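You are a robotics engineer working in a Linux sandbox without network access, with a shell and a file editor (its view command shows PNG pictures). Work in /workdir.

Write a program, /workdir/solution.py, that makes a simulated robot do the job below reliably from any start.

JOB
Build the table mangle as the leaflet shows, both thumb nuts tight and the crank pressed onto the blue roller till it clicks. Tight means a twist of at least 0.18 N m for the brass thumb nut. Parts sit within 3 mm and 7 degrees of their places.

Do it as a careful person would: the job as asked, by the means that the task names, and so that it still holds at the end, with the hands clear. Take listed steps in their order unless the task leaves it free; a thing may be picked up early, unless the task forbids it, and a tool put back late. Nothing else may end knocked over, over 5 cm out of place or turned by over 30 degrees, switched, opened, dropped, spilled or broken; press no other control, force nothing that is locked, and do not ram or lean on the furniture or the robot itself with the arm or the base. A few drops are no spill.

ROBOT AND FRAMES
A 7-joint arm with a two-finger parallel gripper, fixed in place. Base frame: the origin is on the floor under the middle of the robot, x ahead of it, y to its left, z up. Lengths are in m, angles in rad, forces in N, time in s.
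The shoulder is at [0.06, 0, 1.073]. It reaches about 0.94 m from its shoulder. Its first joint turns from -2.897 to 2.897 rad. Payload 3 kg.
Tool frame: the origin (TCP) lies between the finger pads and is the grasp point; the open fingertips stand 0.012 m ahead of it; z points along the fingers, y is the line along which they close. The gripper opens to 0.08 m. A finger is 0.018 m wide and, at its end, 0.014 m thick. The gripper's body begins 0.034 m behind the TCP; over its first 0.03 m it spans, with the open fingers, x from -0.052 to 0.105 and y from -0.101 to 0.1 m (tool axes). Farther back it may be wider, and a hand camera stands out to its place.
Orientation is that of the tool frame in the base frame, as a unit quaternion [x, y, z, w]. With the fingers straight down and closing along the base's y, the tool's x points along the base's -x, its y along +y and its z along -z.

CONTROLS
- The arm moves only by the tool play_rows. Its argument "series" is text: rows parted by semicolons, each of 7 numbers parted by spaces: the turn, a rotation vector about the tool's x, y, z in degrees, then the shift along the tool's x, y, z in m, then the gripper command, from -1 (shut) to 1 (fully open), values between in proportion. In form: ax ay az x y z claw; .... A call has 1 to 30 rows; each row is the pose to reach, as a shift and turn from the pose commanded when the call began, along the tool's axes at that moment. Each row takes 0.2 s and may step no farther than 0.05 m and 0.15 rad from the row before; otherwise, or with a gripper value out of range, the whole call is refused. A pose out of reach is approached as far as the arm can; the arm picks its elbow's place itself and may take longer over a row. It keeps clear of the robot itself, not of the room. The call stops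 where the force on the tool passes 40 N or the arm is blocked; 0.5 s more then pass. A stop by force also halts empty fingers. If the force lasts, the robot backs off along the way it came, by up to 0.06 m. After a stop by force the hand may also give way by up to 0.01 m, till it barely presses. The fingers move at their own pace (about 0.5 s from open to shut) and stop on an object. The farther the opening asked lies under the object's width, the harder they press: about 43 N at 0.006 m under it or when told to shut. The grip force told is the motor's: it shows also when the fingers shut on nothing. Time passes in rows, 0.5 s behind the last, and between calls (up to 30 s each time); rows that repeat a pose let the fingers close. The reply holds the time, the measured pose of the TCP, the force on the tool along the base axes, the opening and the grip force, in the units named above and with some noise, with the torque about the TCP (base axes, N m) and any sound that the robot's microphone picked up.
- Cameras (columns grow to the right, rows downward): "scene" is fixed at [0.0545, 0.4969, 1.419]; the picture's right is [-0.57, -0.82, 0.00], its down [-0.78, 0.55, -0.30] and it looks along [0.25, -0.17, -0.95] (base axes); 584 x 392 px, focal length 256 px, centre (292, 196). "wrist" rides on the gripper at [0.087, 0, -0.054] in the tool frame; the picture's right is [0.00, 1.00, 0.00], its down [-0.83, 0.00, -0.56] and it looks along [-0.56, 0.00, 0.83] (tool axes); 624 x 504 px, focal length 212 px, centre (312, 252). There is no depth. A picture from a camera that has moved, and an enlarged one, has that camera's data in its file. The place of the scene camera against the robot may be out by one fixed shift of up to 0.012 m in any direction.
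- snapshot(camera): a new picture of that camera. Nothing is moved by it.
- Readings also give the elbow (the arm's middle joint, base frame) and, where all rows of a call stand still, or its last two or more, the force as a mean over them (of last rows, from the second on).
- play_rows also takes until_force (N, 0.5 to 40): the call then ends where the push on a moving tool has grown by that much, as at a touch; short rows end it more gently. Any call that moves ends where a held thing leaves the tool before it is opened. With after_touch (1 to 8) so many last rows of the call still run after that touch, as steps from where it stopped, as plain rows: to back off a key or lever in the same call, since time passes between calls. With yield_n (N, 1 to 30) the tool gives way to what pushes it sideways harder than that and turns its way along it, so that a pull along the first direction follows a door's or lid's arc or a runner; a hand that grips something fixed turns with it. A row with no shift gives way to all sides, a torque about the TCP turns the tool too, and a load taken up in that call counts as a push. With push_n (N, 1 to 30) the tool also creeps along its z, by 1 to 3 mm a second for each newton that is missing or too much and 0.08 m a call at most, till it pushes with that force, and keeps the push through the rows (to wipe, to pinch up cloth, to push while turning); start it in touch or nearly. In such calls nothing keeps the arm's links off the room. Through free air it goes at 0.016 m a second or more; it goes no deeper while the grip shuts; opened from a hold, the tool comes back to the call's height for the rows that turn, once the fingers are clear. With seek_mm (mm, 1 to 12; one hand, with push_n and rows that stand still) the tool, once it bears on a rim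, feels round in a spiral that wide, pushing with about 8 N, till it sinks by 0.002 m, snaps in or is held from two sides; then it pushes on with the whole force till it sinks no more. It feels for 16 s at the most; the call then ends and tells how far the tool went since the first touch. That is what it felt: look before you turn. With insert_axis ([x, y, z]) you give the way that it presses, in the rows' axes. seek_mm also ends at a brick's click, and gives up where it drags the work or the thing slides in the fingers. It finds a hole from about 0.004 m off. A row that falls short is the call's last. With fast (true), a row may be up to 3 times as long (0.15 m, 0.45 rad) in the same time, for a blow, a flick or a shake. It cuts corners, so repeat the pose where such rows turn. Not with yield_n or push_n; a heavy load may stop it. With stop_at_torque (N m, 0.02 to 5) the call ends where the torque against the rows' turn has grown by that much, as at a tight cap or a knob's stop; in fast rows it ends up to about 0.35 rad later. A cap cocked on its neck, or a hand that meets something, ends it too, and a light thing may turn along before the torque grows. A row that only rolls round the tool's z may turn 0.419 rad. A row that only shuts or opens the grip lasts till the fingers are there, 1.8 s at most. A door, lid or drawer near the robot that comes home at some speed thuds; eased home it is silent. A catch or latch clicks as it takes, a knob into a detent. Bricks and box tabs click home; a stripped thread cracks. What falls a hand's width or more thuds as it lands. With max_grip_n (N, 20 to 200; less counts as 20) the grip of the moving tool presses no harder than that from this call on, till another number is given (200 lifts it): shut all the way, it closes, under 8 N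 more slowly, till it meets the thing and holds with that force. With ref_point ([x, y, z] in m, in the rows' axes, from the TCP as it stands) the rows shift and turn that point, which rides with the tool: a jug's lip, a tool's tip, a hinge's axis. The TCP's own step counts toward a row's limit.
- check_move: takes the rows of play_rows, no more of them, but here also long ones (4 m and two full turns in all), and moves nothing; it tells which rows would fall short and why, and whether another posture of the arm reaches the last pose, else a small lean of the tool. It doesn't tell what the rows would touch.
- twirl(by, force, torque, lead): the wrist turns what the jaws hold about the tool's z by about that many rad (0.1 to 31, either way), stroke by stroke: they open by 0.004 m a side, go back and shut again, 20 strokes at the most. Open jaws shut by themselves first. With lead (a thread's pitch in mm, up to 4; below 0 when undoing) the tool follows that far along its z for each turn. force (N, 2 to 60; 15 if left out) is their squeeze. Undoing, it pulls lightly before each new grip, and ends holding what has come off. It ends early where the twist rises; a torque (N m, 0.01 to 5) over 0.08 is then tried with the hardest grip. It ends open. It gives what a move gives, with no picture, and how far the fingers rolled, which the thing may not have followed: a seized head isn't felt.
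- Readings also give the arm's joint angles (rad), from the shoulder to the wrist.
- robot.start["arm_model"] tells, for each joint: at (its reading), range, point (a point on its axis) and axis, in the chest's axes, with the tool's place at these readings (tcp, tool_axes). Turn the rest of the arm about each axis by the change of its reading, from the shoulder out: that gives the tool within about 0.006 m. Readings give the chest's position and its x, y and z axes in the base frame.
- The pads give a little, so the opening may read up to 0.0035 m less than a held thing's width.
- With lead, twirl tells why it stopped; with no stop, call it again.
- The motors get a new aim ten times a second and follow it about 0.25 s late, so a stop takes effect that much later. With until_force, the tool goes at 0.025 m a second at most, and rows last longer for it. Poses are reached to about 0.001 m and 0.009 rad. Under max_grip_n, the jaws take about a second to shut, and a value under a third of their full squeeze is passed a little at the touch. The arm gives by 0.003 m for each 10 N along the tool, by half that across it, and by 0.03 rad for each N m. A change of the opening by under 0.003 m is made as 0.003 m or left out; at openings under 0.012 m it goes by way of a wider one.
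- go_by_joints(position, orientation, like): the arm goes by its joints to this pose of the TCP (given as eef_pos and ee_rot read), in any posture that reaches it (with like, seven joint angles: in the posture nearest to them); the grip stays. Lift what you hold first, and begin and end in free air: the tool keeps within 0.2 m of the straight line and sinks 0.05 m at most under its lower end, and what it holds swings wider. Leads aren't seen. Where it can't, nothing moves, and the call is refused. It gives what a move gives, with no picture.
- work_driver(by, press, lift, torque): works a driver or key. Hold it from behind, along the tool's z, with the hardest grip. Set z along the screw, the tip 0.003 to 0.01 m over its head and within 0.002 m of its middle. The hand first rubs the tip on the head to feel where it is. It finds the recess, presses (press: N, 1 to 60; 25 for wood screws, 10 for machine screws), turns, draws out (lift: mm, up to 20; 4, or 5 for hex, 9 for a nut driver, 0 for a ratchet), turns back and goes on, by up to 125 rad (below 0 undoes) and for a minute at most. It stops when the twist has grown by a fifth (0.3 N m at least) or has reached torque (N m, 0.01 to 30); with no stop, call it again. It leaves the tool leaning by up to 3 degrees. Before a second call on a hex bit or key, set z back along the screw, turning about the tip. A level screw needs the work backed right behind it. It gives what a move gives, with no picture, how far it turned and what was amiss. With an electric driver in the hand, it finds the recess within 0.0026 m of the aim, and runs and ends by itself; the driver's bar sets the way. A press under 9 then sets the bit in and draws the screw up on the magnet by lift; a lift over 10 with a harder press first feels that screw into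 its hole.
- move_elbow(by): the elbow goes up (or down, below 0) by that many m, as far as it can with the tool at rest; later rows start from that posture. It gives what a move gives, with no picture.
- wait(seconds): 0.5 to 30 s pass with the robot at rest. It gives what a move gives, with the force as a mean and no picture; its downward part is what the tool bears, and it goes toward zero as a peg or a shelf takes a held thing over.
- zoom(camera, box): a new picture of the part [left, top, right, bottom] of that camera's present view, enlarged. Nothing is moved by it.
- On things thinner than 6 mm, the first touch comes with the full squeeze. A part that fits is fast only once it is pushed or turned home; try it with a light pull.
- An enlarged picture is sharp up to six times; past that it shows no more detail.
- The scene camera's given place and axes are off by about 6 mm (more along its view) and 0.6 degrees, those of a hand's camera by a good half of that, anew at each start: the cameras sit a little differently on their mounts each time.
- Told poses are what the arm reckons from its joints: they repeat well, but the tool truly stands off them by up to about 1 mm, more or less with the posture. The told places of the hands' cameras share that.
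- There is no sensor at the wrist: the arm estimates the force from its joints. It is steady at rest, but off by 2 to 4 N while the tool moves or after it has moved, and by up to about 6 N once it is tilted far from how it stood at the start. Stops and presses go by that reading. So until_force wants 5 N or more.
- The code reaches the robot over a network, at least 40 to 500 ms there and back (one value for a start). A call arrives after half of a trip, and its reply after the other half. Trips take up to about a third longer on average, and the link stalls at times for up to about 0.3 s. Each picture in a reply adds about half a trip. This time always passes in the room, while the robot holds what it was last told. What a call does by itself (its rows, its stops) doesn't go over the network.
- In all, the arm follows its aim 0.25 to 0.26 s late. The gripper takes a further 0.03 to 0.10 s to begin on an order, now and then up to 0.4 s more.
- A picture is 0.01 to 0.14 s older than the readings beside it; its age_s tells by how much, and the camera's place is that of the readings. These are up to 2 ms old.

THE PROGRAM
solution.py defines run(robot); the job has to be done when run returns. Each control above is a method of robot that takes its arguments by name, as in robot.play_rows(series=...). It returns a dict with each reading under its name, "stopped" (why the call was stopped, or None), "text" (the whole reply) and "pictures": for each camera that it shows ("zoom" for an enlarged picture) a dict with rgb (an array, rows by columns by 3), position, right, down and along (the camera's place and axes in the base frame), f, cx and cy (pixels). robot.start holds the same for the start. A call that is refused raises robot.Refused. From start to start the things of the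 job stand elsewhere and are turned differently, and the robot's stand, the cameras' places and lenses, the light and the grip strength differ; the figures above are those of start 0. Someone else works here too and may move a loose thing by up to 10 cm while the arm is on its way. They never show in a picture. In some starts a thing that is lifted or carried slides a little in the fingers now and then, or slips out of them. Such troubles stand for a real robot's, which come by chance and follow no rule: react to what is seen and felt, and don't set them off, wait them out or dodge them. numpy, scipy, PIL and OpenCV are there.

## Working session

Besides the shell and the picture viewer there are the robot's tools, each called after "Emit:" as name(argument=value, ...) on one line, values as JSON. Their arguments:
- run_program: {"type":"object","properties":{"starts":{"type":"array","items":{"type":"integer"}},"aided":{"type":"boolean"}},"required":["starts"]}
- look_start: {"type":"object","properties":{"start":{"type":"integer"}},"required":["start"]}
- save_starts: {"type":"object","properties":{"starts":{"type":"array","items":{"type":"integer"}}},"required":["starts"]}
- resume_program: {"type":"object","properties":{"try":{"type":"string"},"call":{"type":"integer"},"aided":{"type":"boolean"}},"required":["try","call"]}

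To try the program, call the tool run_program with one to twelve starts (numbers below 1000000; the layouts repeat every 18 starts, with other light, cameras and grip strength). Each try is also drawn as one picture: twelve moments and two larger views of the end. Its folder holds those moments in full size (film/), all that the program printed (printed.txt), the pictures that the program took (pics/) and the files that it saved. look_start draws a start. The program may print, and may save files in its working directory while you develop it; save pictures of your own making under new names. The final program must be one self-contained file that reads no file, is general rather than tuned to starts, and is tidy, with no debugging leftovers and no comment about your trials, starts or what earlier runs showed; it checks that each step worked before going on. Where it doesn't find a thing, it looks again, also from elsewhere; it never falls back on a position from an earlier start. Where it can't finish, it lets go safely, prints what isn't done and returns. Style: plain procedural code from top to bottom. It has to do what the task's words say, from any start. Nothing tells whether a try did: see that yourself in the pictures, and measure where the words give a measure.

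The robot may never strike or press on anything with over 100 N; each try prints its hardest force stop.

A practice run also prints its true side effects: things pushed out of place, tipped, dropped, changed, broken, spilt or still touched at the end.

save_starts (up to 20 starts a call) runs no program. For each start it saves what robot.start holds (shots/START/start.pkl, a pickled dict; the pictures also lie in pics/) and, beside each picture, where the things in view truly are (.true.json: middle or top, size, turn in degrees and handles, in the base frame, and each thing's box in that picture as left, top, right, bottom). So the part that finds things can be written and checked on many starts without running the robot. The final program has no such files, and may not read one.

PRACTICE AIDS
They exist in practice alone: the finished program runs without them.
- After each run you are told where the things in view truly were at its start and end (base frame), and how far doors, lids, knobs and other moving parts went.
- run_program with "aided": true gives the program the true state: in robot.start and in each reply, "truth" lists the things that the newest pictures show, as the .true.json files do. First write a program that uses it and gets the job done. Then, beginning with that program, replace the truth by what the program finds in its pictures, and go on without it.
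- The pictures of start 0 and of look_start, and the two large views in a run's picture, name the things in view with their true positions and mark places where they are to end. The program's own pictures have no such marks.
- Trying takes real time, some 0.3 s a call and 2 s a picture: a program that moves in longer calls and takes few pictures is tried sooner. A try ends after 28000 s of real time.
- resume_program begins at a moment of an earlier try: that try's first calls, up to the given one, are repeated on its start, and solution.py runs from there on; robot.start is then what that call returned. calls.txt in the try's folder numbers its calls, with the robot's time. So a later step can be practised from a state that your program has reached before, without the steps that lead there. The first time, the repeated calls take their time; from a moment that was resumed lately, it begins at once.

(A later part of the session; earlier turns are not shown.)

View /workdir/dev/t.png

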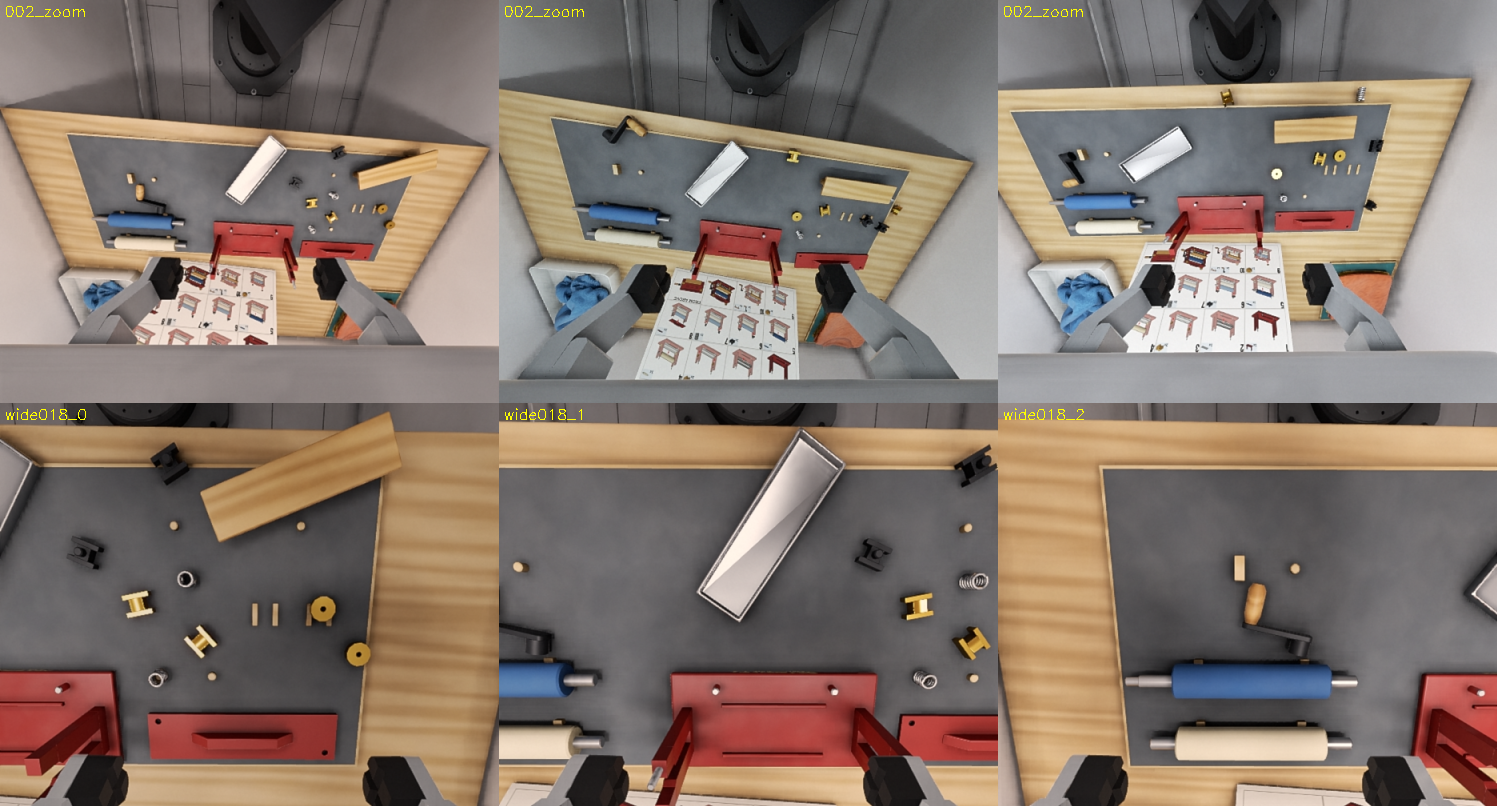

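```bash
cd /workdir && ls && wc -l src/*.py dev/devlib.py && cat src/00_head.py src/10_geom.py src/15_parts.py
```

```text
data
dev
pics
runs
shots
solution.py
src
src_s3
src_s4
start0
   23 src/00_head.py
  169 src/10_geom.py
  104 src/15_parts.py
   72 src/20_kin.py
   99 src/30_move.py
  169 src/40_see.py
   69 src/45_frame.py
  170 src/50_find.py
  115 src/55_room.py
  110 src/60_look.py
  114 src/65_survey.py
  298 src/70_grip.py
  303 src/80_build.py
   66 dev/devlib.py
 1881 total
"""Builds the table mangle step by step, as its leaflet shows."""

from functools import cache
from types import SimpleNamespace

import cv2
import numpy as np
from scipy.optimize import least_squares
from scipy.spatial import ConvexHull
from scipy.spatial.transform import Rotation

state = SimpleNamespace()


class Trouble(Exception):
    """A step did not go as it should."""


class Part:
    """A part of the mangle and its pose."""

    def __init__(self, name, T):
        self.name, self.T = name, T

# ---------------------------------------------------------------- poses

X, Y, Z = np.eye(3)
MM = 0.001


def unit(v):
    return v / (np.linalg.norm(v, axis=-1, keepdims=True) + 1e-12)


def pose(p=(0, 0, 0), R=np.eye(3)):
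    T = np.eye(4)
    T[:3, :3], T[:3, 3] = R, p
    return T


def shift(x=0, y=0, z=0):
    """A translation given in millimetres."""
    return pose(np.array([x, y, z]) * MM)


def turn(axis, degrees):
    return pose(R=Rotation.from_rotvec(unit(np.asarray(axis, float)) * np.radians(degrees)).as_matrix())


def inv(T):
    return pose(-T[:3, :3].T @ T[:3, 3], T[:3, :3].T)


def apply(T, points):
    return np.asarray(points) @ T[:3, :3].T + T[:3, 3]


def rotvec(R):
    return Rotation.from_matrix(R[:3, :3]).as_rotvec()


def nudge(T, d):
    """T shifted by d[:3] and turned about its own origin by d[3:], both along the base axes."""
    return pose(T[:3, 3] + d[:3], Rotation.from_rotvec(d[3:]).as_matrix() @ T[:3, :3])


def gap(A, B):
    """The nudge that takes B to A."""
    return np.r_[A[:3, 3] - B[:3, 3], rotvec(A[:3, :3] @ B[:3, :3].T)]


def distance(A, B):
    """How far two poses lie apart, in millimetres and degrees."""
    d = gap(A, B)
    return np.linalg.norm(d[:3]) / MM, np.degrees(np.linalg.norm(d[3:]))


def raised(T, mm):
    return shift(z=mm) @ T


def heading(v):
    return np.degrees(np.arctan2(v[1], v[0]))


def tilt_of(v):
    """Degrees between a direction and straight up."""
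    return np.degrees(np.arccos(np.clip(unit(v)[2], -1, 1)))


# ---------------------------------------------------------------- shapes: unions of convex solids, given in millimetres

def box(xs, ys, zs):
    return np.array([(x, y, z) for x in xs for y in ys for z in zs], float)


def prism(axis, span, outline):
    """An outline in the two other coordinates, drawn out along an axis."""
    return np.array([np.insert(np.array(p, float), axis, s) for s in span for p in outline])


def lathe(axis, centre, profile, sides=36, phase=0.0):
    """A profile of (place along the axis, radius) turned about an axis through centre."""
    a = phase + np.arange(sides) * 2 * np.pi / sides
    ring = np.c_[np.cos(a), np.sin(a)]
    return np.vstack([np.insert(centre + r * ring, axis, s, axis=1) for s, r in profile])


def both(solid, mirror):
    return [solid, solid * mirror]


def hull_of(points):
    """The planes of a convex solid, and its edges with the normals on their two sides."""
    hull = ConvexHull(points)
    eq = hull.equations
    planes = eq[np.unique(np.round(eq / [1, 1, 1, MM], 3) + 0.0, axis=0, return_index=True)[1]]
    edges = []
    for i, corners in enumerate(hull.simplices):
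        for k, j in enumerate(hull.neighbors[i]):
            if j > i and eq[i, :3] @ eq[j, :3] < 0.9999:
                edges.append((*points[np.delete(corners, k)], eq[i, :3], eq[j, :3]))
    return planes, edges


def depth_in(shape, points):
    """Per point, how deep it lies in the shape; below zero it lies outside."""
    planes = shape["planes"]
    return -np.maximum.reduceat(points @ planes[:, :3].T + planes[:, 3], shape["first"], axis=1).min(1)


def make_shape(solids, step, holes=()):
    """Solids and hole rims (centre, normal, radius) as planes, and as points sampled along the edges."""
    solids = [s * MM for s in solids]
    hulls = [hull_of(s) for s in solids]
    shape = {"solids": solids, "corners": np.vstack(solids), "planes": np.vstack([h[0] for h in hulls]),
             "first": np.cumsum([0] + [len(h[0]) for h in hulls[:-1]])}
    rows, owed = [], 0.5
    for a, b, n1, n2 in [e for h in hulls for e in h[1]]:
        owed += np.linalg.norm(b - a) / (step * MM)
        count = int(owed)
        owed -= count
        rows += [np.r_[a + (b - a) * (k + 0.5) / count, unit(b - a), n1, n2] for k in range(count)]
    p, along, n1, n2 = np.array(rows).reshape(-1, 4, 3).transpose(1, 0, 2)
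    cos = (n1 * n2).sum(1, keepdims=True)
    out1, out2 = unit(n1 - cos * n2), unit(n2 - cos * n1)
    beyond1, beyond2, outside = (depth_in(shape, p + 0.3 * MM * d) > 0
                                 for d in (out1 - 0.1 * n2, out2 - 0.1 * n1, unit(n1 + n2)))
    real = (~beyond1 & ~beyond2 & ~outside) | (outside & (beyond1 ^ beyond2))
    rows = np.array(rows)[real]
    sharp = (cos[:, 0] < 0.85)[real]
    for centre, normal, radius in holes:
        u = unit(np.cross(normal, [0.3, 0.5, 0.8]))
        a = np.linspace(0, 2 * np.pi, max(12, int(2 * np.pi * radius / step)), endpoint=False)[:, None]
        spoke = np.cos(a) * u + np.sin(a) * np.cross(normal, u)
        face = np.tile(normal, (len(a), 2))
        rows = np.vstack([rows, np.hstack([(centre + radius * spoke) * MM, np.cross(normal, spoke), face])])
        sharp = np.r_[sharp, np.ones(len(a), bool)]
    span = np.array([shape["corners"].min(0), shape["corners"].max(0)])
    shape.update(p=rows[:, :3], along=rows[:, 3:6], n1=rows[:, 6:9], n2=rows[:, 9:], sharp=sharp, span=span,
                 box=box(*span.T), skin=np.vstack([rows[::max(1, int(3 / step)), :3], shape["corners"]]))
    return shape


def trimmed(shape, keep):
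    """The shape with only those edge points for which keep(x, y, z, direction) holds."""
    kept = keep(*shape["p"].T / MM, np.abs(shape["along"]).argmax(1))
    return {**shape, **{key: shape[key][kept] for key in ("p", "along", "n1", "n2", "sharp")}}


def hidden_by(shape, points, eye, grow=-0.05 * MM):
    """Per point, whether the shape stands between it and the eye (all in the shape's frame)."""
    planes = shape["planes"]
    start = points @ planes[:, :3].T + (planes[:, 3] - grow)
    rate = (planes[:, :3] @ eye + planes[:, 3] - grow) - start
    t = -start / np.where(np.abs(rate) < 1e-12, 1e-12, rate)
    enter = np.maximum.reduceat(np.where(rate < 0, t, 0), shape["first"], axis=1)
    leave = np.minimum.reduceat(np.where(rate >= 0, t, 1), shape["first"], axis=1)
    return (np.maximum(enter, 0) < np.minimum(leave, 1)).any(1)


def seen_edges(shape, T, eye, screens=()):
    """Which edge points show from the eye; screens are other (shape, pose) that may stand in the way."""
    local = apply(inv(T), eye)
    ray = local - shape["p"]
    front1, front2 = (ray * shape["n1"]).sum(1) > 0, (ray * shape["n2"]).sum(1) > 0
    index = np.flatnonzero(np.where(shape["sharp"], front1 | front2, front1 ^ front2))
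    index = index[~hidden_by(shape, shape["p"][index], local)]
    for other, place in screens:
        back = inv(place)
        index = index[~hidden_by(other, apply(back @ T, shape["p"][index]), apply(back, eye), 0.3 * MM)]
    return index

# ---------------------------------------------------------------- the mangle's parts and the hand, in millimetres
# The frame's x runs along the rollers toward the crank, its y away from the feed shelf, its z up from the work board.

FLIP_X, FLIP_Y, HALF_TURN = np.array([-1, 1, 1]), np.array([1, -1, 1]), np.array([-1, -1, 1])
ENDS = -1, 1
UPRIGHT_X = 100
STUD_Y = 20
STUD_TOP = 158
POST_TOP = 134


def frame_solids():
    base = np.vstack([box((-118, 118), (-68, 50), (0, 10.5)), box((-116.5, 116.5), (-66.5, 48.5), (12,))])
    post = prism(0, (94.1, 105.9), [(7.45, 30), (27.9, 30), (27.9, 110), (12.1, 110), (7.45, 104.5)])
    half = [box((94.1, 105.9), (-27.9, 27.9), (12, 30)), *both(post, FLIP_Y),
            *both(box((94.1, 105.9), (12.1, 27.9), (110, POST_TOP)), FLIP_Y),
            lathe(2, (UPRIGHT_X, -STUD_Y), [(POST_TOP, 2.95), (STUD_TOP - 1, 2.95), (STUD_TOP, 2)], 20),
            box((-60, 60), (29.3, 33), (12, 16.2))]
    pins = both(lathe(2, (65, -52), [(12, 3.95), (28.5, 3.95), (29.5, 3)], 20), FLIP_X)
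    return [base] + half + [s * HALF_TURN for s in half] + pins


def holder_solids():
    """The pegs and chocks on the work board."""
    pegs = [lathe(2, at, [(0, r), (16, r)], 8, np.pi / 8) for *at, r in (
        (-230, -62.5, 4.8), (-170, -62.5, 4.8), (-325, -222.5, 4.3), (-195, -222.5, 4.3), (270, -182.5, 5.4))]
    chocks = [box((x - 2.6, x + 2.6), (-144.5, -120.5), (0, 4)) for x in (-361.3, -338.7, -301.3, -278.7)]
    cradles = [box((x - 5, x + 5), (y - 22, y + 22), (0, 8)) for x in (255, 375) for y in (-62, 13)]
    return pegs + chocks + cradles + [box((324, 334), (-195, -170), (0, 16))]


def bearing_solids():
    flange = prism(1, (-13.9, 13.9), [(6.9, 14), (11.5, 14), (11.5, 0), (8.3, 0), (6.9, 1.5)])
    return both(flange, FLIP_X) + [box((-6.9, 6.9), (-6.95, 6.95), (0, 14))]


def roller_solids(right_end):
    return [lathe(0, (0, 0), [(-85.4, 17), (-83.4, 19), (83.4, 19), (85.4, 17)]),
            lathe(0, (0, 0), [(-116, 6.2), (-115.3, 6.9), (right_end - 0.7, 6.9), (right_end, 6.2)], 24)]


def gutter_shape():
    """The gutter's walls mirror the board, so only the edges of its floor and the outline of its rim count."""
    shape = make_shape([box((-92, 92), (-27.9, 27.9), (0, 3.5)), *both(box((-92, 92), (24.2, 27.9), (3.5, 14.5)), FLIP_Y),
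                        *both(box((88.6, 92), (-24.2, 24.2), (3.5, 14.5)), FLIP_X)], 3)
    shape["sharp"] = shape["p"][:, 2] < 8 * MM
    return trimmed(shape, lambda x, y, z, axis: (z > 1) & (axis < 2))


def hand_solids(opening):
    y = opening / 2
    tip = [(s * (4.1 + 4.7 * np.cos(a)), 7.3 + 4.7 * np.sin(a)) for s in (1, -1) for a in np.radians(range(0, 91, 18))]
    outline = [(-8.8, -5.7), (8.8, -5.7)] + tip
    knee = prism(0, (-10.5, 10.5), [(y + 8, -5.7), (y + 15, -5.7), (y + 26, -22), (y + 26, -34), (y + 11, -34)])
    pads = both(prism(1, (y, y + 9.4), outline), FLIP_Y)
    return pads, both(prism(1, (y, y + 14.3), outline), FLIP_Y) + both(knee, FLIP_Y)


FRAME = make_shape(frame_solids(), 3)
ROUGH_FRAME = make_shape(frame_solids(), 14)
HOLDERS = make_shape(holder_solids(), 3)
BOARD_SPAN = np.array([(-410, 470), (-282.5, 57.5)])
BOARD_HEIGHT = 9
BOARD = make_shape([box(*BOARD_SPAN, (-BOARD_HEIGHT, 0))], 8)
TABLE = make_shape([box((-900, 900), (-330, 600), (-60, -BOARD_HEIGHT))], 20)
WALLS = [make_shape([box(xs, (-1200, 600), (-60, 900))], 300) for xs in ((-660, -560), (580, 680))]
BACKDROP = make_shape([prism(0, (-260, 480), [(70, -9), (340, -9), (340, 270), (230, 270)]),
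                       box((350, 620), (125, 400), (-9, 90)), box((-580, -340), (165, 460), (-9, 50))], 20)
PALM = make_shape([
    np.vstack([box((-19.5, 19.5), (-96, 96), (-34,)), box((-21, 21), (-103, 103), (-42, -110)),
               box((-32, 32), (-15, 15), (-95, -110))]),
    box((-52, -31), (-17, 17), (-85, -48)),
    prism(1, (-14, 14), [(100, -50), (117, -72), (95, -88), (77, -66)]),
    prism(1, (-5, 5), [(85, -70), (90, -82), (30, -108), (25, -96)]),
    lathe(2, (0, 0), [(-108, 46), (-260, 46)], 10),
    box((-66, 0), (-95, 0), (-145, -110)), box((-10, 10), (40, 110), (-132, -90))], 5)
BODY = make_shape([PALM["solids"][0] / MM], 20)
CAMERA = pose([0.0864, 0, -0.0537], Rotation.from_matrix(
    [[0, -0.8268, -0.5624], [1, 0, 0], [0, -0.5624, 0.8268]]).as_matrix())

SHAPES = {
    "gutter": gutter_shape(),
    "brass bearing": make_shape(bearing_solids() + both(prism(0, (-6.7, 6.7), [(2, 14), (6.9, 14), (6.9, 15.8)]),
                                                        FLIP_Y), 1.2),
    "plain roller": make_shape(roller_solids(116), 2.5),
    "blue roller": make_shape(roller_solids(124.4) + [lathe(0, (0, 0), [(124.4, 5.4), (138.4, 5.4), (139.4, 4.4)], 24)],
                              2.5),
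    "black bearing": trimmed(make_shape(bearing_solids() + [lathe(2, (0, 0), [(14, 4.5), (22.8, 4.5), (24, 3.3)], 24)],
                                        1.2), lambda x, y, z, axis: (z > 0.1) | (np.abs(x) > 6.9)),
    "spring": make_shape([lathe(2, (0, 0), [(0, 7.6), (1.2, 8.5), (22.8, 8.5), (24, 7.6)], 24)], 1.2,
                         [((0, 0, 24), Z, 6.2), ((0, 0, 0), -Z, 6.2)]),
    "top bar": make_shape([box((-112, 112), (-29, 29), (0, 7.8)),
                           prism(1, (-6.7, 6.7), [(-56.8, 7.8), (56.8, 7.8), (40, 25.9), (-40, 25.9)])], 2.5,
                          [((s * UPRIGHT_X, -s * STUD_Y, z), n, 3.7) for s in (1, -1) for z, n in ((7.8, Z), (0, -Z))]),
    "thumb nut": make_shape([lathe(2, (0, 0), [(5, 13), (16, 13)], 12), lathe(2, (0, 0), [(0, 8), (5, 8)], 24)], 1.2,
                            [((0, 0, 16), Z, 3.25), ((0, 0, 0), -Z, 3.25)]),
    "feed shelf": make_shape([box((-84.9, 84.9), (-21.9, 21.9), (49.8, 55.9)),
                              *both(lathe(2, (65, 0), [(0, 8), (49.8, 8)], 24), FLIP_X)], 2.5),
    "crank": make_shape([lathe(0, (0, 0), [(0, 11), (16, 11)], 24),
                         prism(0, (16, 21.8), [(-10.5, -10.6), (-10.5, 10.6), (67, -7.9), (67, 7.9)]),
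                         lathe(0, (58, 0), [(21.8, 6), (32, 9.1), (58, 9.5), (64, 6)], 24)], 1.5,
                        [((0, 0, 0), -X, 5.7)]),
}
```

```bash
cd /workdir && cat src/20_kin.py src/30_move.py
```

```text
# ---------------------------------------------------------------- the arm's kinematics

def arm_chain(q):
    """Tool poses, joint axes and points on them in the base frame, for rows of joint angles."""
    q = np.atleast_2d(q)
    arm = state.arm
    R, p = np.tile(np.eye(3), (len(q), 1, 1)), np.tile(arm["chest"], (len(q), 1))
    axes, points = [], []
    for j in range(7):
        axes.append(R @ arm["axis"][j])
        points.append(R @ arm["point"][j] + p)
        K = np.cross(np.eye(3), unit(arm["axis"][j]))
        a = (q[:, j] - arm["at"][j])[:, None, None]
        R = R @ (np.eye(3) + np.sin(a) * K + (1 - np.cos(a)) * (K @ K))
        p = points[-1] - R @ arm["point"][j]
    T = np.tile(np.eye(4), (len(q), 1, 1))
    T[:, :3, :3], T[:, :3, 3] = R @ arm["tool_axes"].T, R @ arm["tcp"] + p
    return T, np.stack(axes, 1), np.stack(points, 1)


def solve_joints(goals, seeds, rounds=25, elbow=0.0):
    """Joint angles near the seeds for tool poses; also how far (rad) they stay from the joints' limits, which is
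    below zero for a pose out of reach. The third joint moves as freely as elbow says."""
    goals = np.reshape(goals, (-1, 4, 4))
    q = np.array(np.broadcast_to(seeds, (len(goals), 7)), float)
    freedom = np.array([1, 1, elbow, 1, 1, 1, 1])[:, None]
    for _ in range(rounds):
        T, axes, points = arm_chain(q)
        spin = Rotation.from_matrix(goals[:, :3, :3] @ T[:, :3, :3].transpose(0, 2, 1)).as_rotvec()
        miss = np.c_[goals[:, :3, 3] - T[:, :3, 3], 0.3 * spin]
        J = np.concatenate([np.cross(axes, T[:, None, :3, 3] - points), 0.3 * axes], 2) * freedom
        step = np.linalg.solve(J @ J.transpose(0, 2, 1) + 2e-4 * np.eye(7), J @ miss[..., None])[..., 0]
        q += step * np.minimum(1, 0.5 / (np.abs(step).max(1, keepdims=True) + 1e-9))
        q[:, 3] = np.maximum(q[:, 3], 0.5)
    return q, np.where(np.linalg.norm(miss, axis=1) < 2 * MM, 1, -1)


def joint_margin(q):
    low, high = state.arm["range"].T
    return np.minimum(np.minimum(q - low, high - q).min(-1), q[..., 3] - 0.55)


def elbow_up(goals, wrist_roll=0):
    """Joint angles with the elbow up for tool poses, and their margins to the limits."""
    goals = np.reshape(goals, (-1, 4, 4))
    wrist = goals[:, :3, 3] - 0.2 * goals[:, :3, 2] - state.shoulder
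    seeds = np.tile([0, 0.4, 0, 2.0, wrist_roll, 0.75, 0], (len(goals), 1))
    seeds[:, 0] = np.arctan2(wrist[:, 1], wrist[:, 0])
    seeds[:, 6] = seeds[:, 0] - np.arctan2(-goals[:, 0, 1], goals[:, 1, 1]) - wrist_roll
    q, reached = solve_joints(goals, seeds)
    middle = state.arm["range"][6].mean()
    q[:, 6] = (q[:, 6] - middle + np.pi) % (2 * np.pi) + middle - np.pi
    return q, np.minimum(reached, joint_margin(q))


def reach_margins(goals):
    """The margins for tool poses; where the tool leans far, the wrist may be rolled over to either side."""
    goals = np.reshape(goals, (-1, 4, 4))
    q, margins = elbow_up(goals)
    for roll in (-2, 2) if (goals[:, 2, 2] > -0.6).any() else ():
        margins = np.maximum(margins, elbow_up(goals, roll)[1])
    return q, margins


def track(path, q):
    """Follows tool poses with the least motion of the joints; gives the last angles and the least margin."""
    least = 1
    for goal in path:
        (q,), (reached,) = solve_joints(goal, q, 4, 1)
        least = min(least, reached, joint_margin(q))
    return q, least

# ---------------------------------------------------------------- moving

FULL_OPENING = 80


def note(reply):
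    """Keeps the readings of a reply."""
    state.reply = reply
    state.tool = pose(reply["eef_pos"], Rotation.from_quat(reply["ee_rot"]).as_matrix())
    state.joints = np.array(reply["joint angles"])
    state.width = reply["grip_width"] / MM
    state.force = np.array(reply["ft_force"])
    state.heard += reply["text"].partition("heard:")[2].partition("\n")[0]
    return reply


def line(A, B, step, degrees=7.5):
    """Poses from A (left out) to B, at most step millimetres and so many degrees apart."""
    mm, angle = distance(A, B)
    count = int(np.ceil(max(mm / step, angle / degrees) - 1e-3))
    return [nudge(A, gap(B, A) * k / count) for k in range(1, count + 1)]


def series(path):
    claw = np.clip(2 * state.opening / FULL_OPENING - 1, -1, 1)
    rows = [inv(state.aim) @ T for T in path]
    return ";".join(" ".join("%.5f" % v for v in (*np.degrees(rotvec(T)), *T[:3, 3], claw)) for T in rows)


def play(path, **options):
    """Runs the tool through the poses and tells whether it got to the end."""
    for first in range(0, len(path), 22):
        part = path[first:first + 22]
        reply = note(state.robot.play_rows(series=series(part), **options))
        short = "out of reach" in reply["text"]
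        state.aim = state.tool if reply["stopped"] or short or "push_n" in options else part[-1]
        if state.held and state.width < 3:
            name, state.held = state.held.name, None
            raise Trouble("the %s has slipped out of the fingers" % name)
        if reply["stopped"] or short:
            return False
    return True


def move(*goals, step=45):
    """Goes through free air in straight lines."""
    path = []
    for goal in goals:
        path += line(path[-1] if path else state.aim, goal, step)
    follow(path)


def follow(path):
    if not play(path + path[-1:]):
        raise Trouble("a move was cut short: %s" % (state.reply["stopped"] or "out of reach"))
    mm, degrees = distance(state.tool, state.aim)
    if mm > 2 or degrees > 0.8:
        state.aim = state.tool


def set_opening(mm, **options):
    state.opening = mm
    play([state.aim], **options)


def at_height(T, z):
    return pose([T[0, 3], T[1, 3], z], T[:3, :3])


def crossings(start, goal):
    """The two straight ways between two poses, turning about the vertical one way and the other; the shorter first."""
    spin = (heading(goal[:, 1]) - heading(start[:, 1]) + 180) % 360 - 180
    for spin in spin, spin - np.copysign(360, spin):
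        unspun = goal @ pose(R=goal[:3, :3].T) @ turn(Z, -spin) @ pose(R=goal[:3, :3])
        mm, degrees = distance(start, unspun)
        count = int(np.ceil(max(mm / 45, np.hypot(spin, degrees) / 7.8, 1)))
        steps = [(nudge(start, gap(unspun, start) * t), t * spin) for t in np.arange(1, count + 1) / count]
        yield [nudge(T, np.r_[0, 0, 0, 0, 0, np.radians(angle)]) for T, angle in steps]


def feel(goal, way, force, stride=12):
    """Goes slowly along a way to a pose till the tool meets something, making up for the arm's own errors
    after each stride. Gives the millimetres that were left."""
    total = (goal - state.aim)[:3, 3] @ way / MM
    stops = [total, *np.linspace(total - min(5, total), 0, 1 + int(np.ceil((total - 5) / stride)))]
    if stride > total:
        stops = [total, 0]
    bias = np.zeros(3)
    for first, last in zip(stops, stops[1:]):
        start, end = (pose(-way * back * MM) @ goal for back in (first, last))
        if not play(line(pose(bias) @ start, pose(bias) @ end, 4), until_force=force):
            state.aim = pose(bias + way * ((state.tool - start)[:3, 3] @ way)) @ start
            break
        miss = (end - state.tool)[:3, 3]
        bias = np.clip(bias + 0.6 * (miss - way * (miss @ way)), -2 * MM, 2 * MM)
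    left = (goal - state.tool)[:3, 3] @ way / MM
    log('feel %.1f left %.1f F' % (total, left), state.force.round(1), state.reply['stopped'] and state.reply['stopped'][:40], g6(inv(state.frame) @ state.tool, inv(state.frame) @ goal))  # dev
    return left
```

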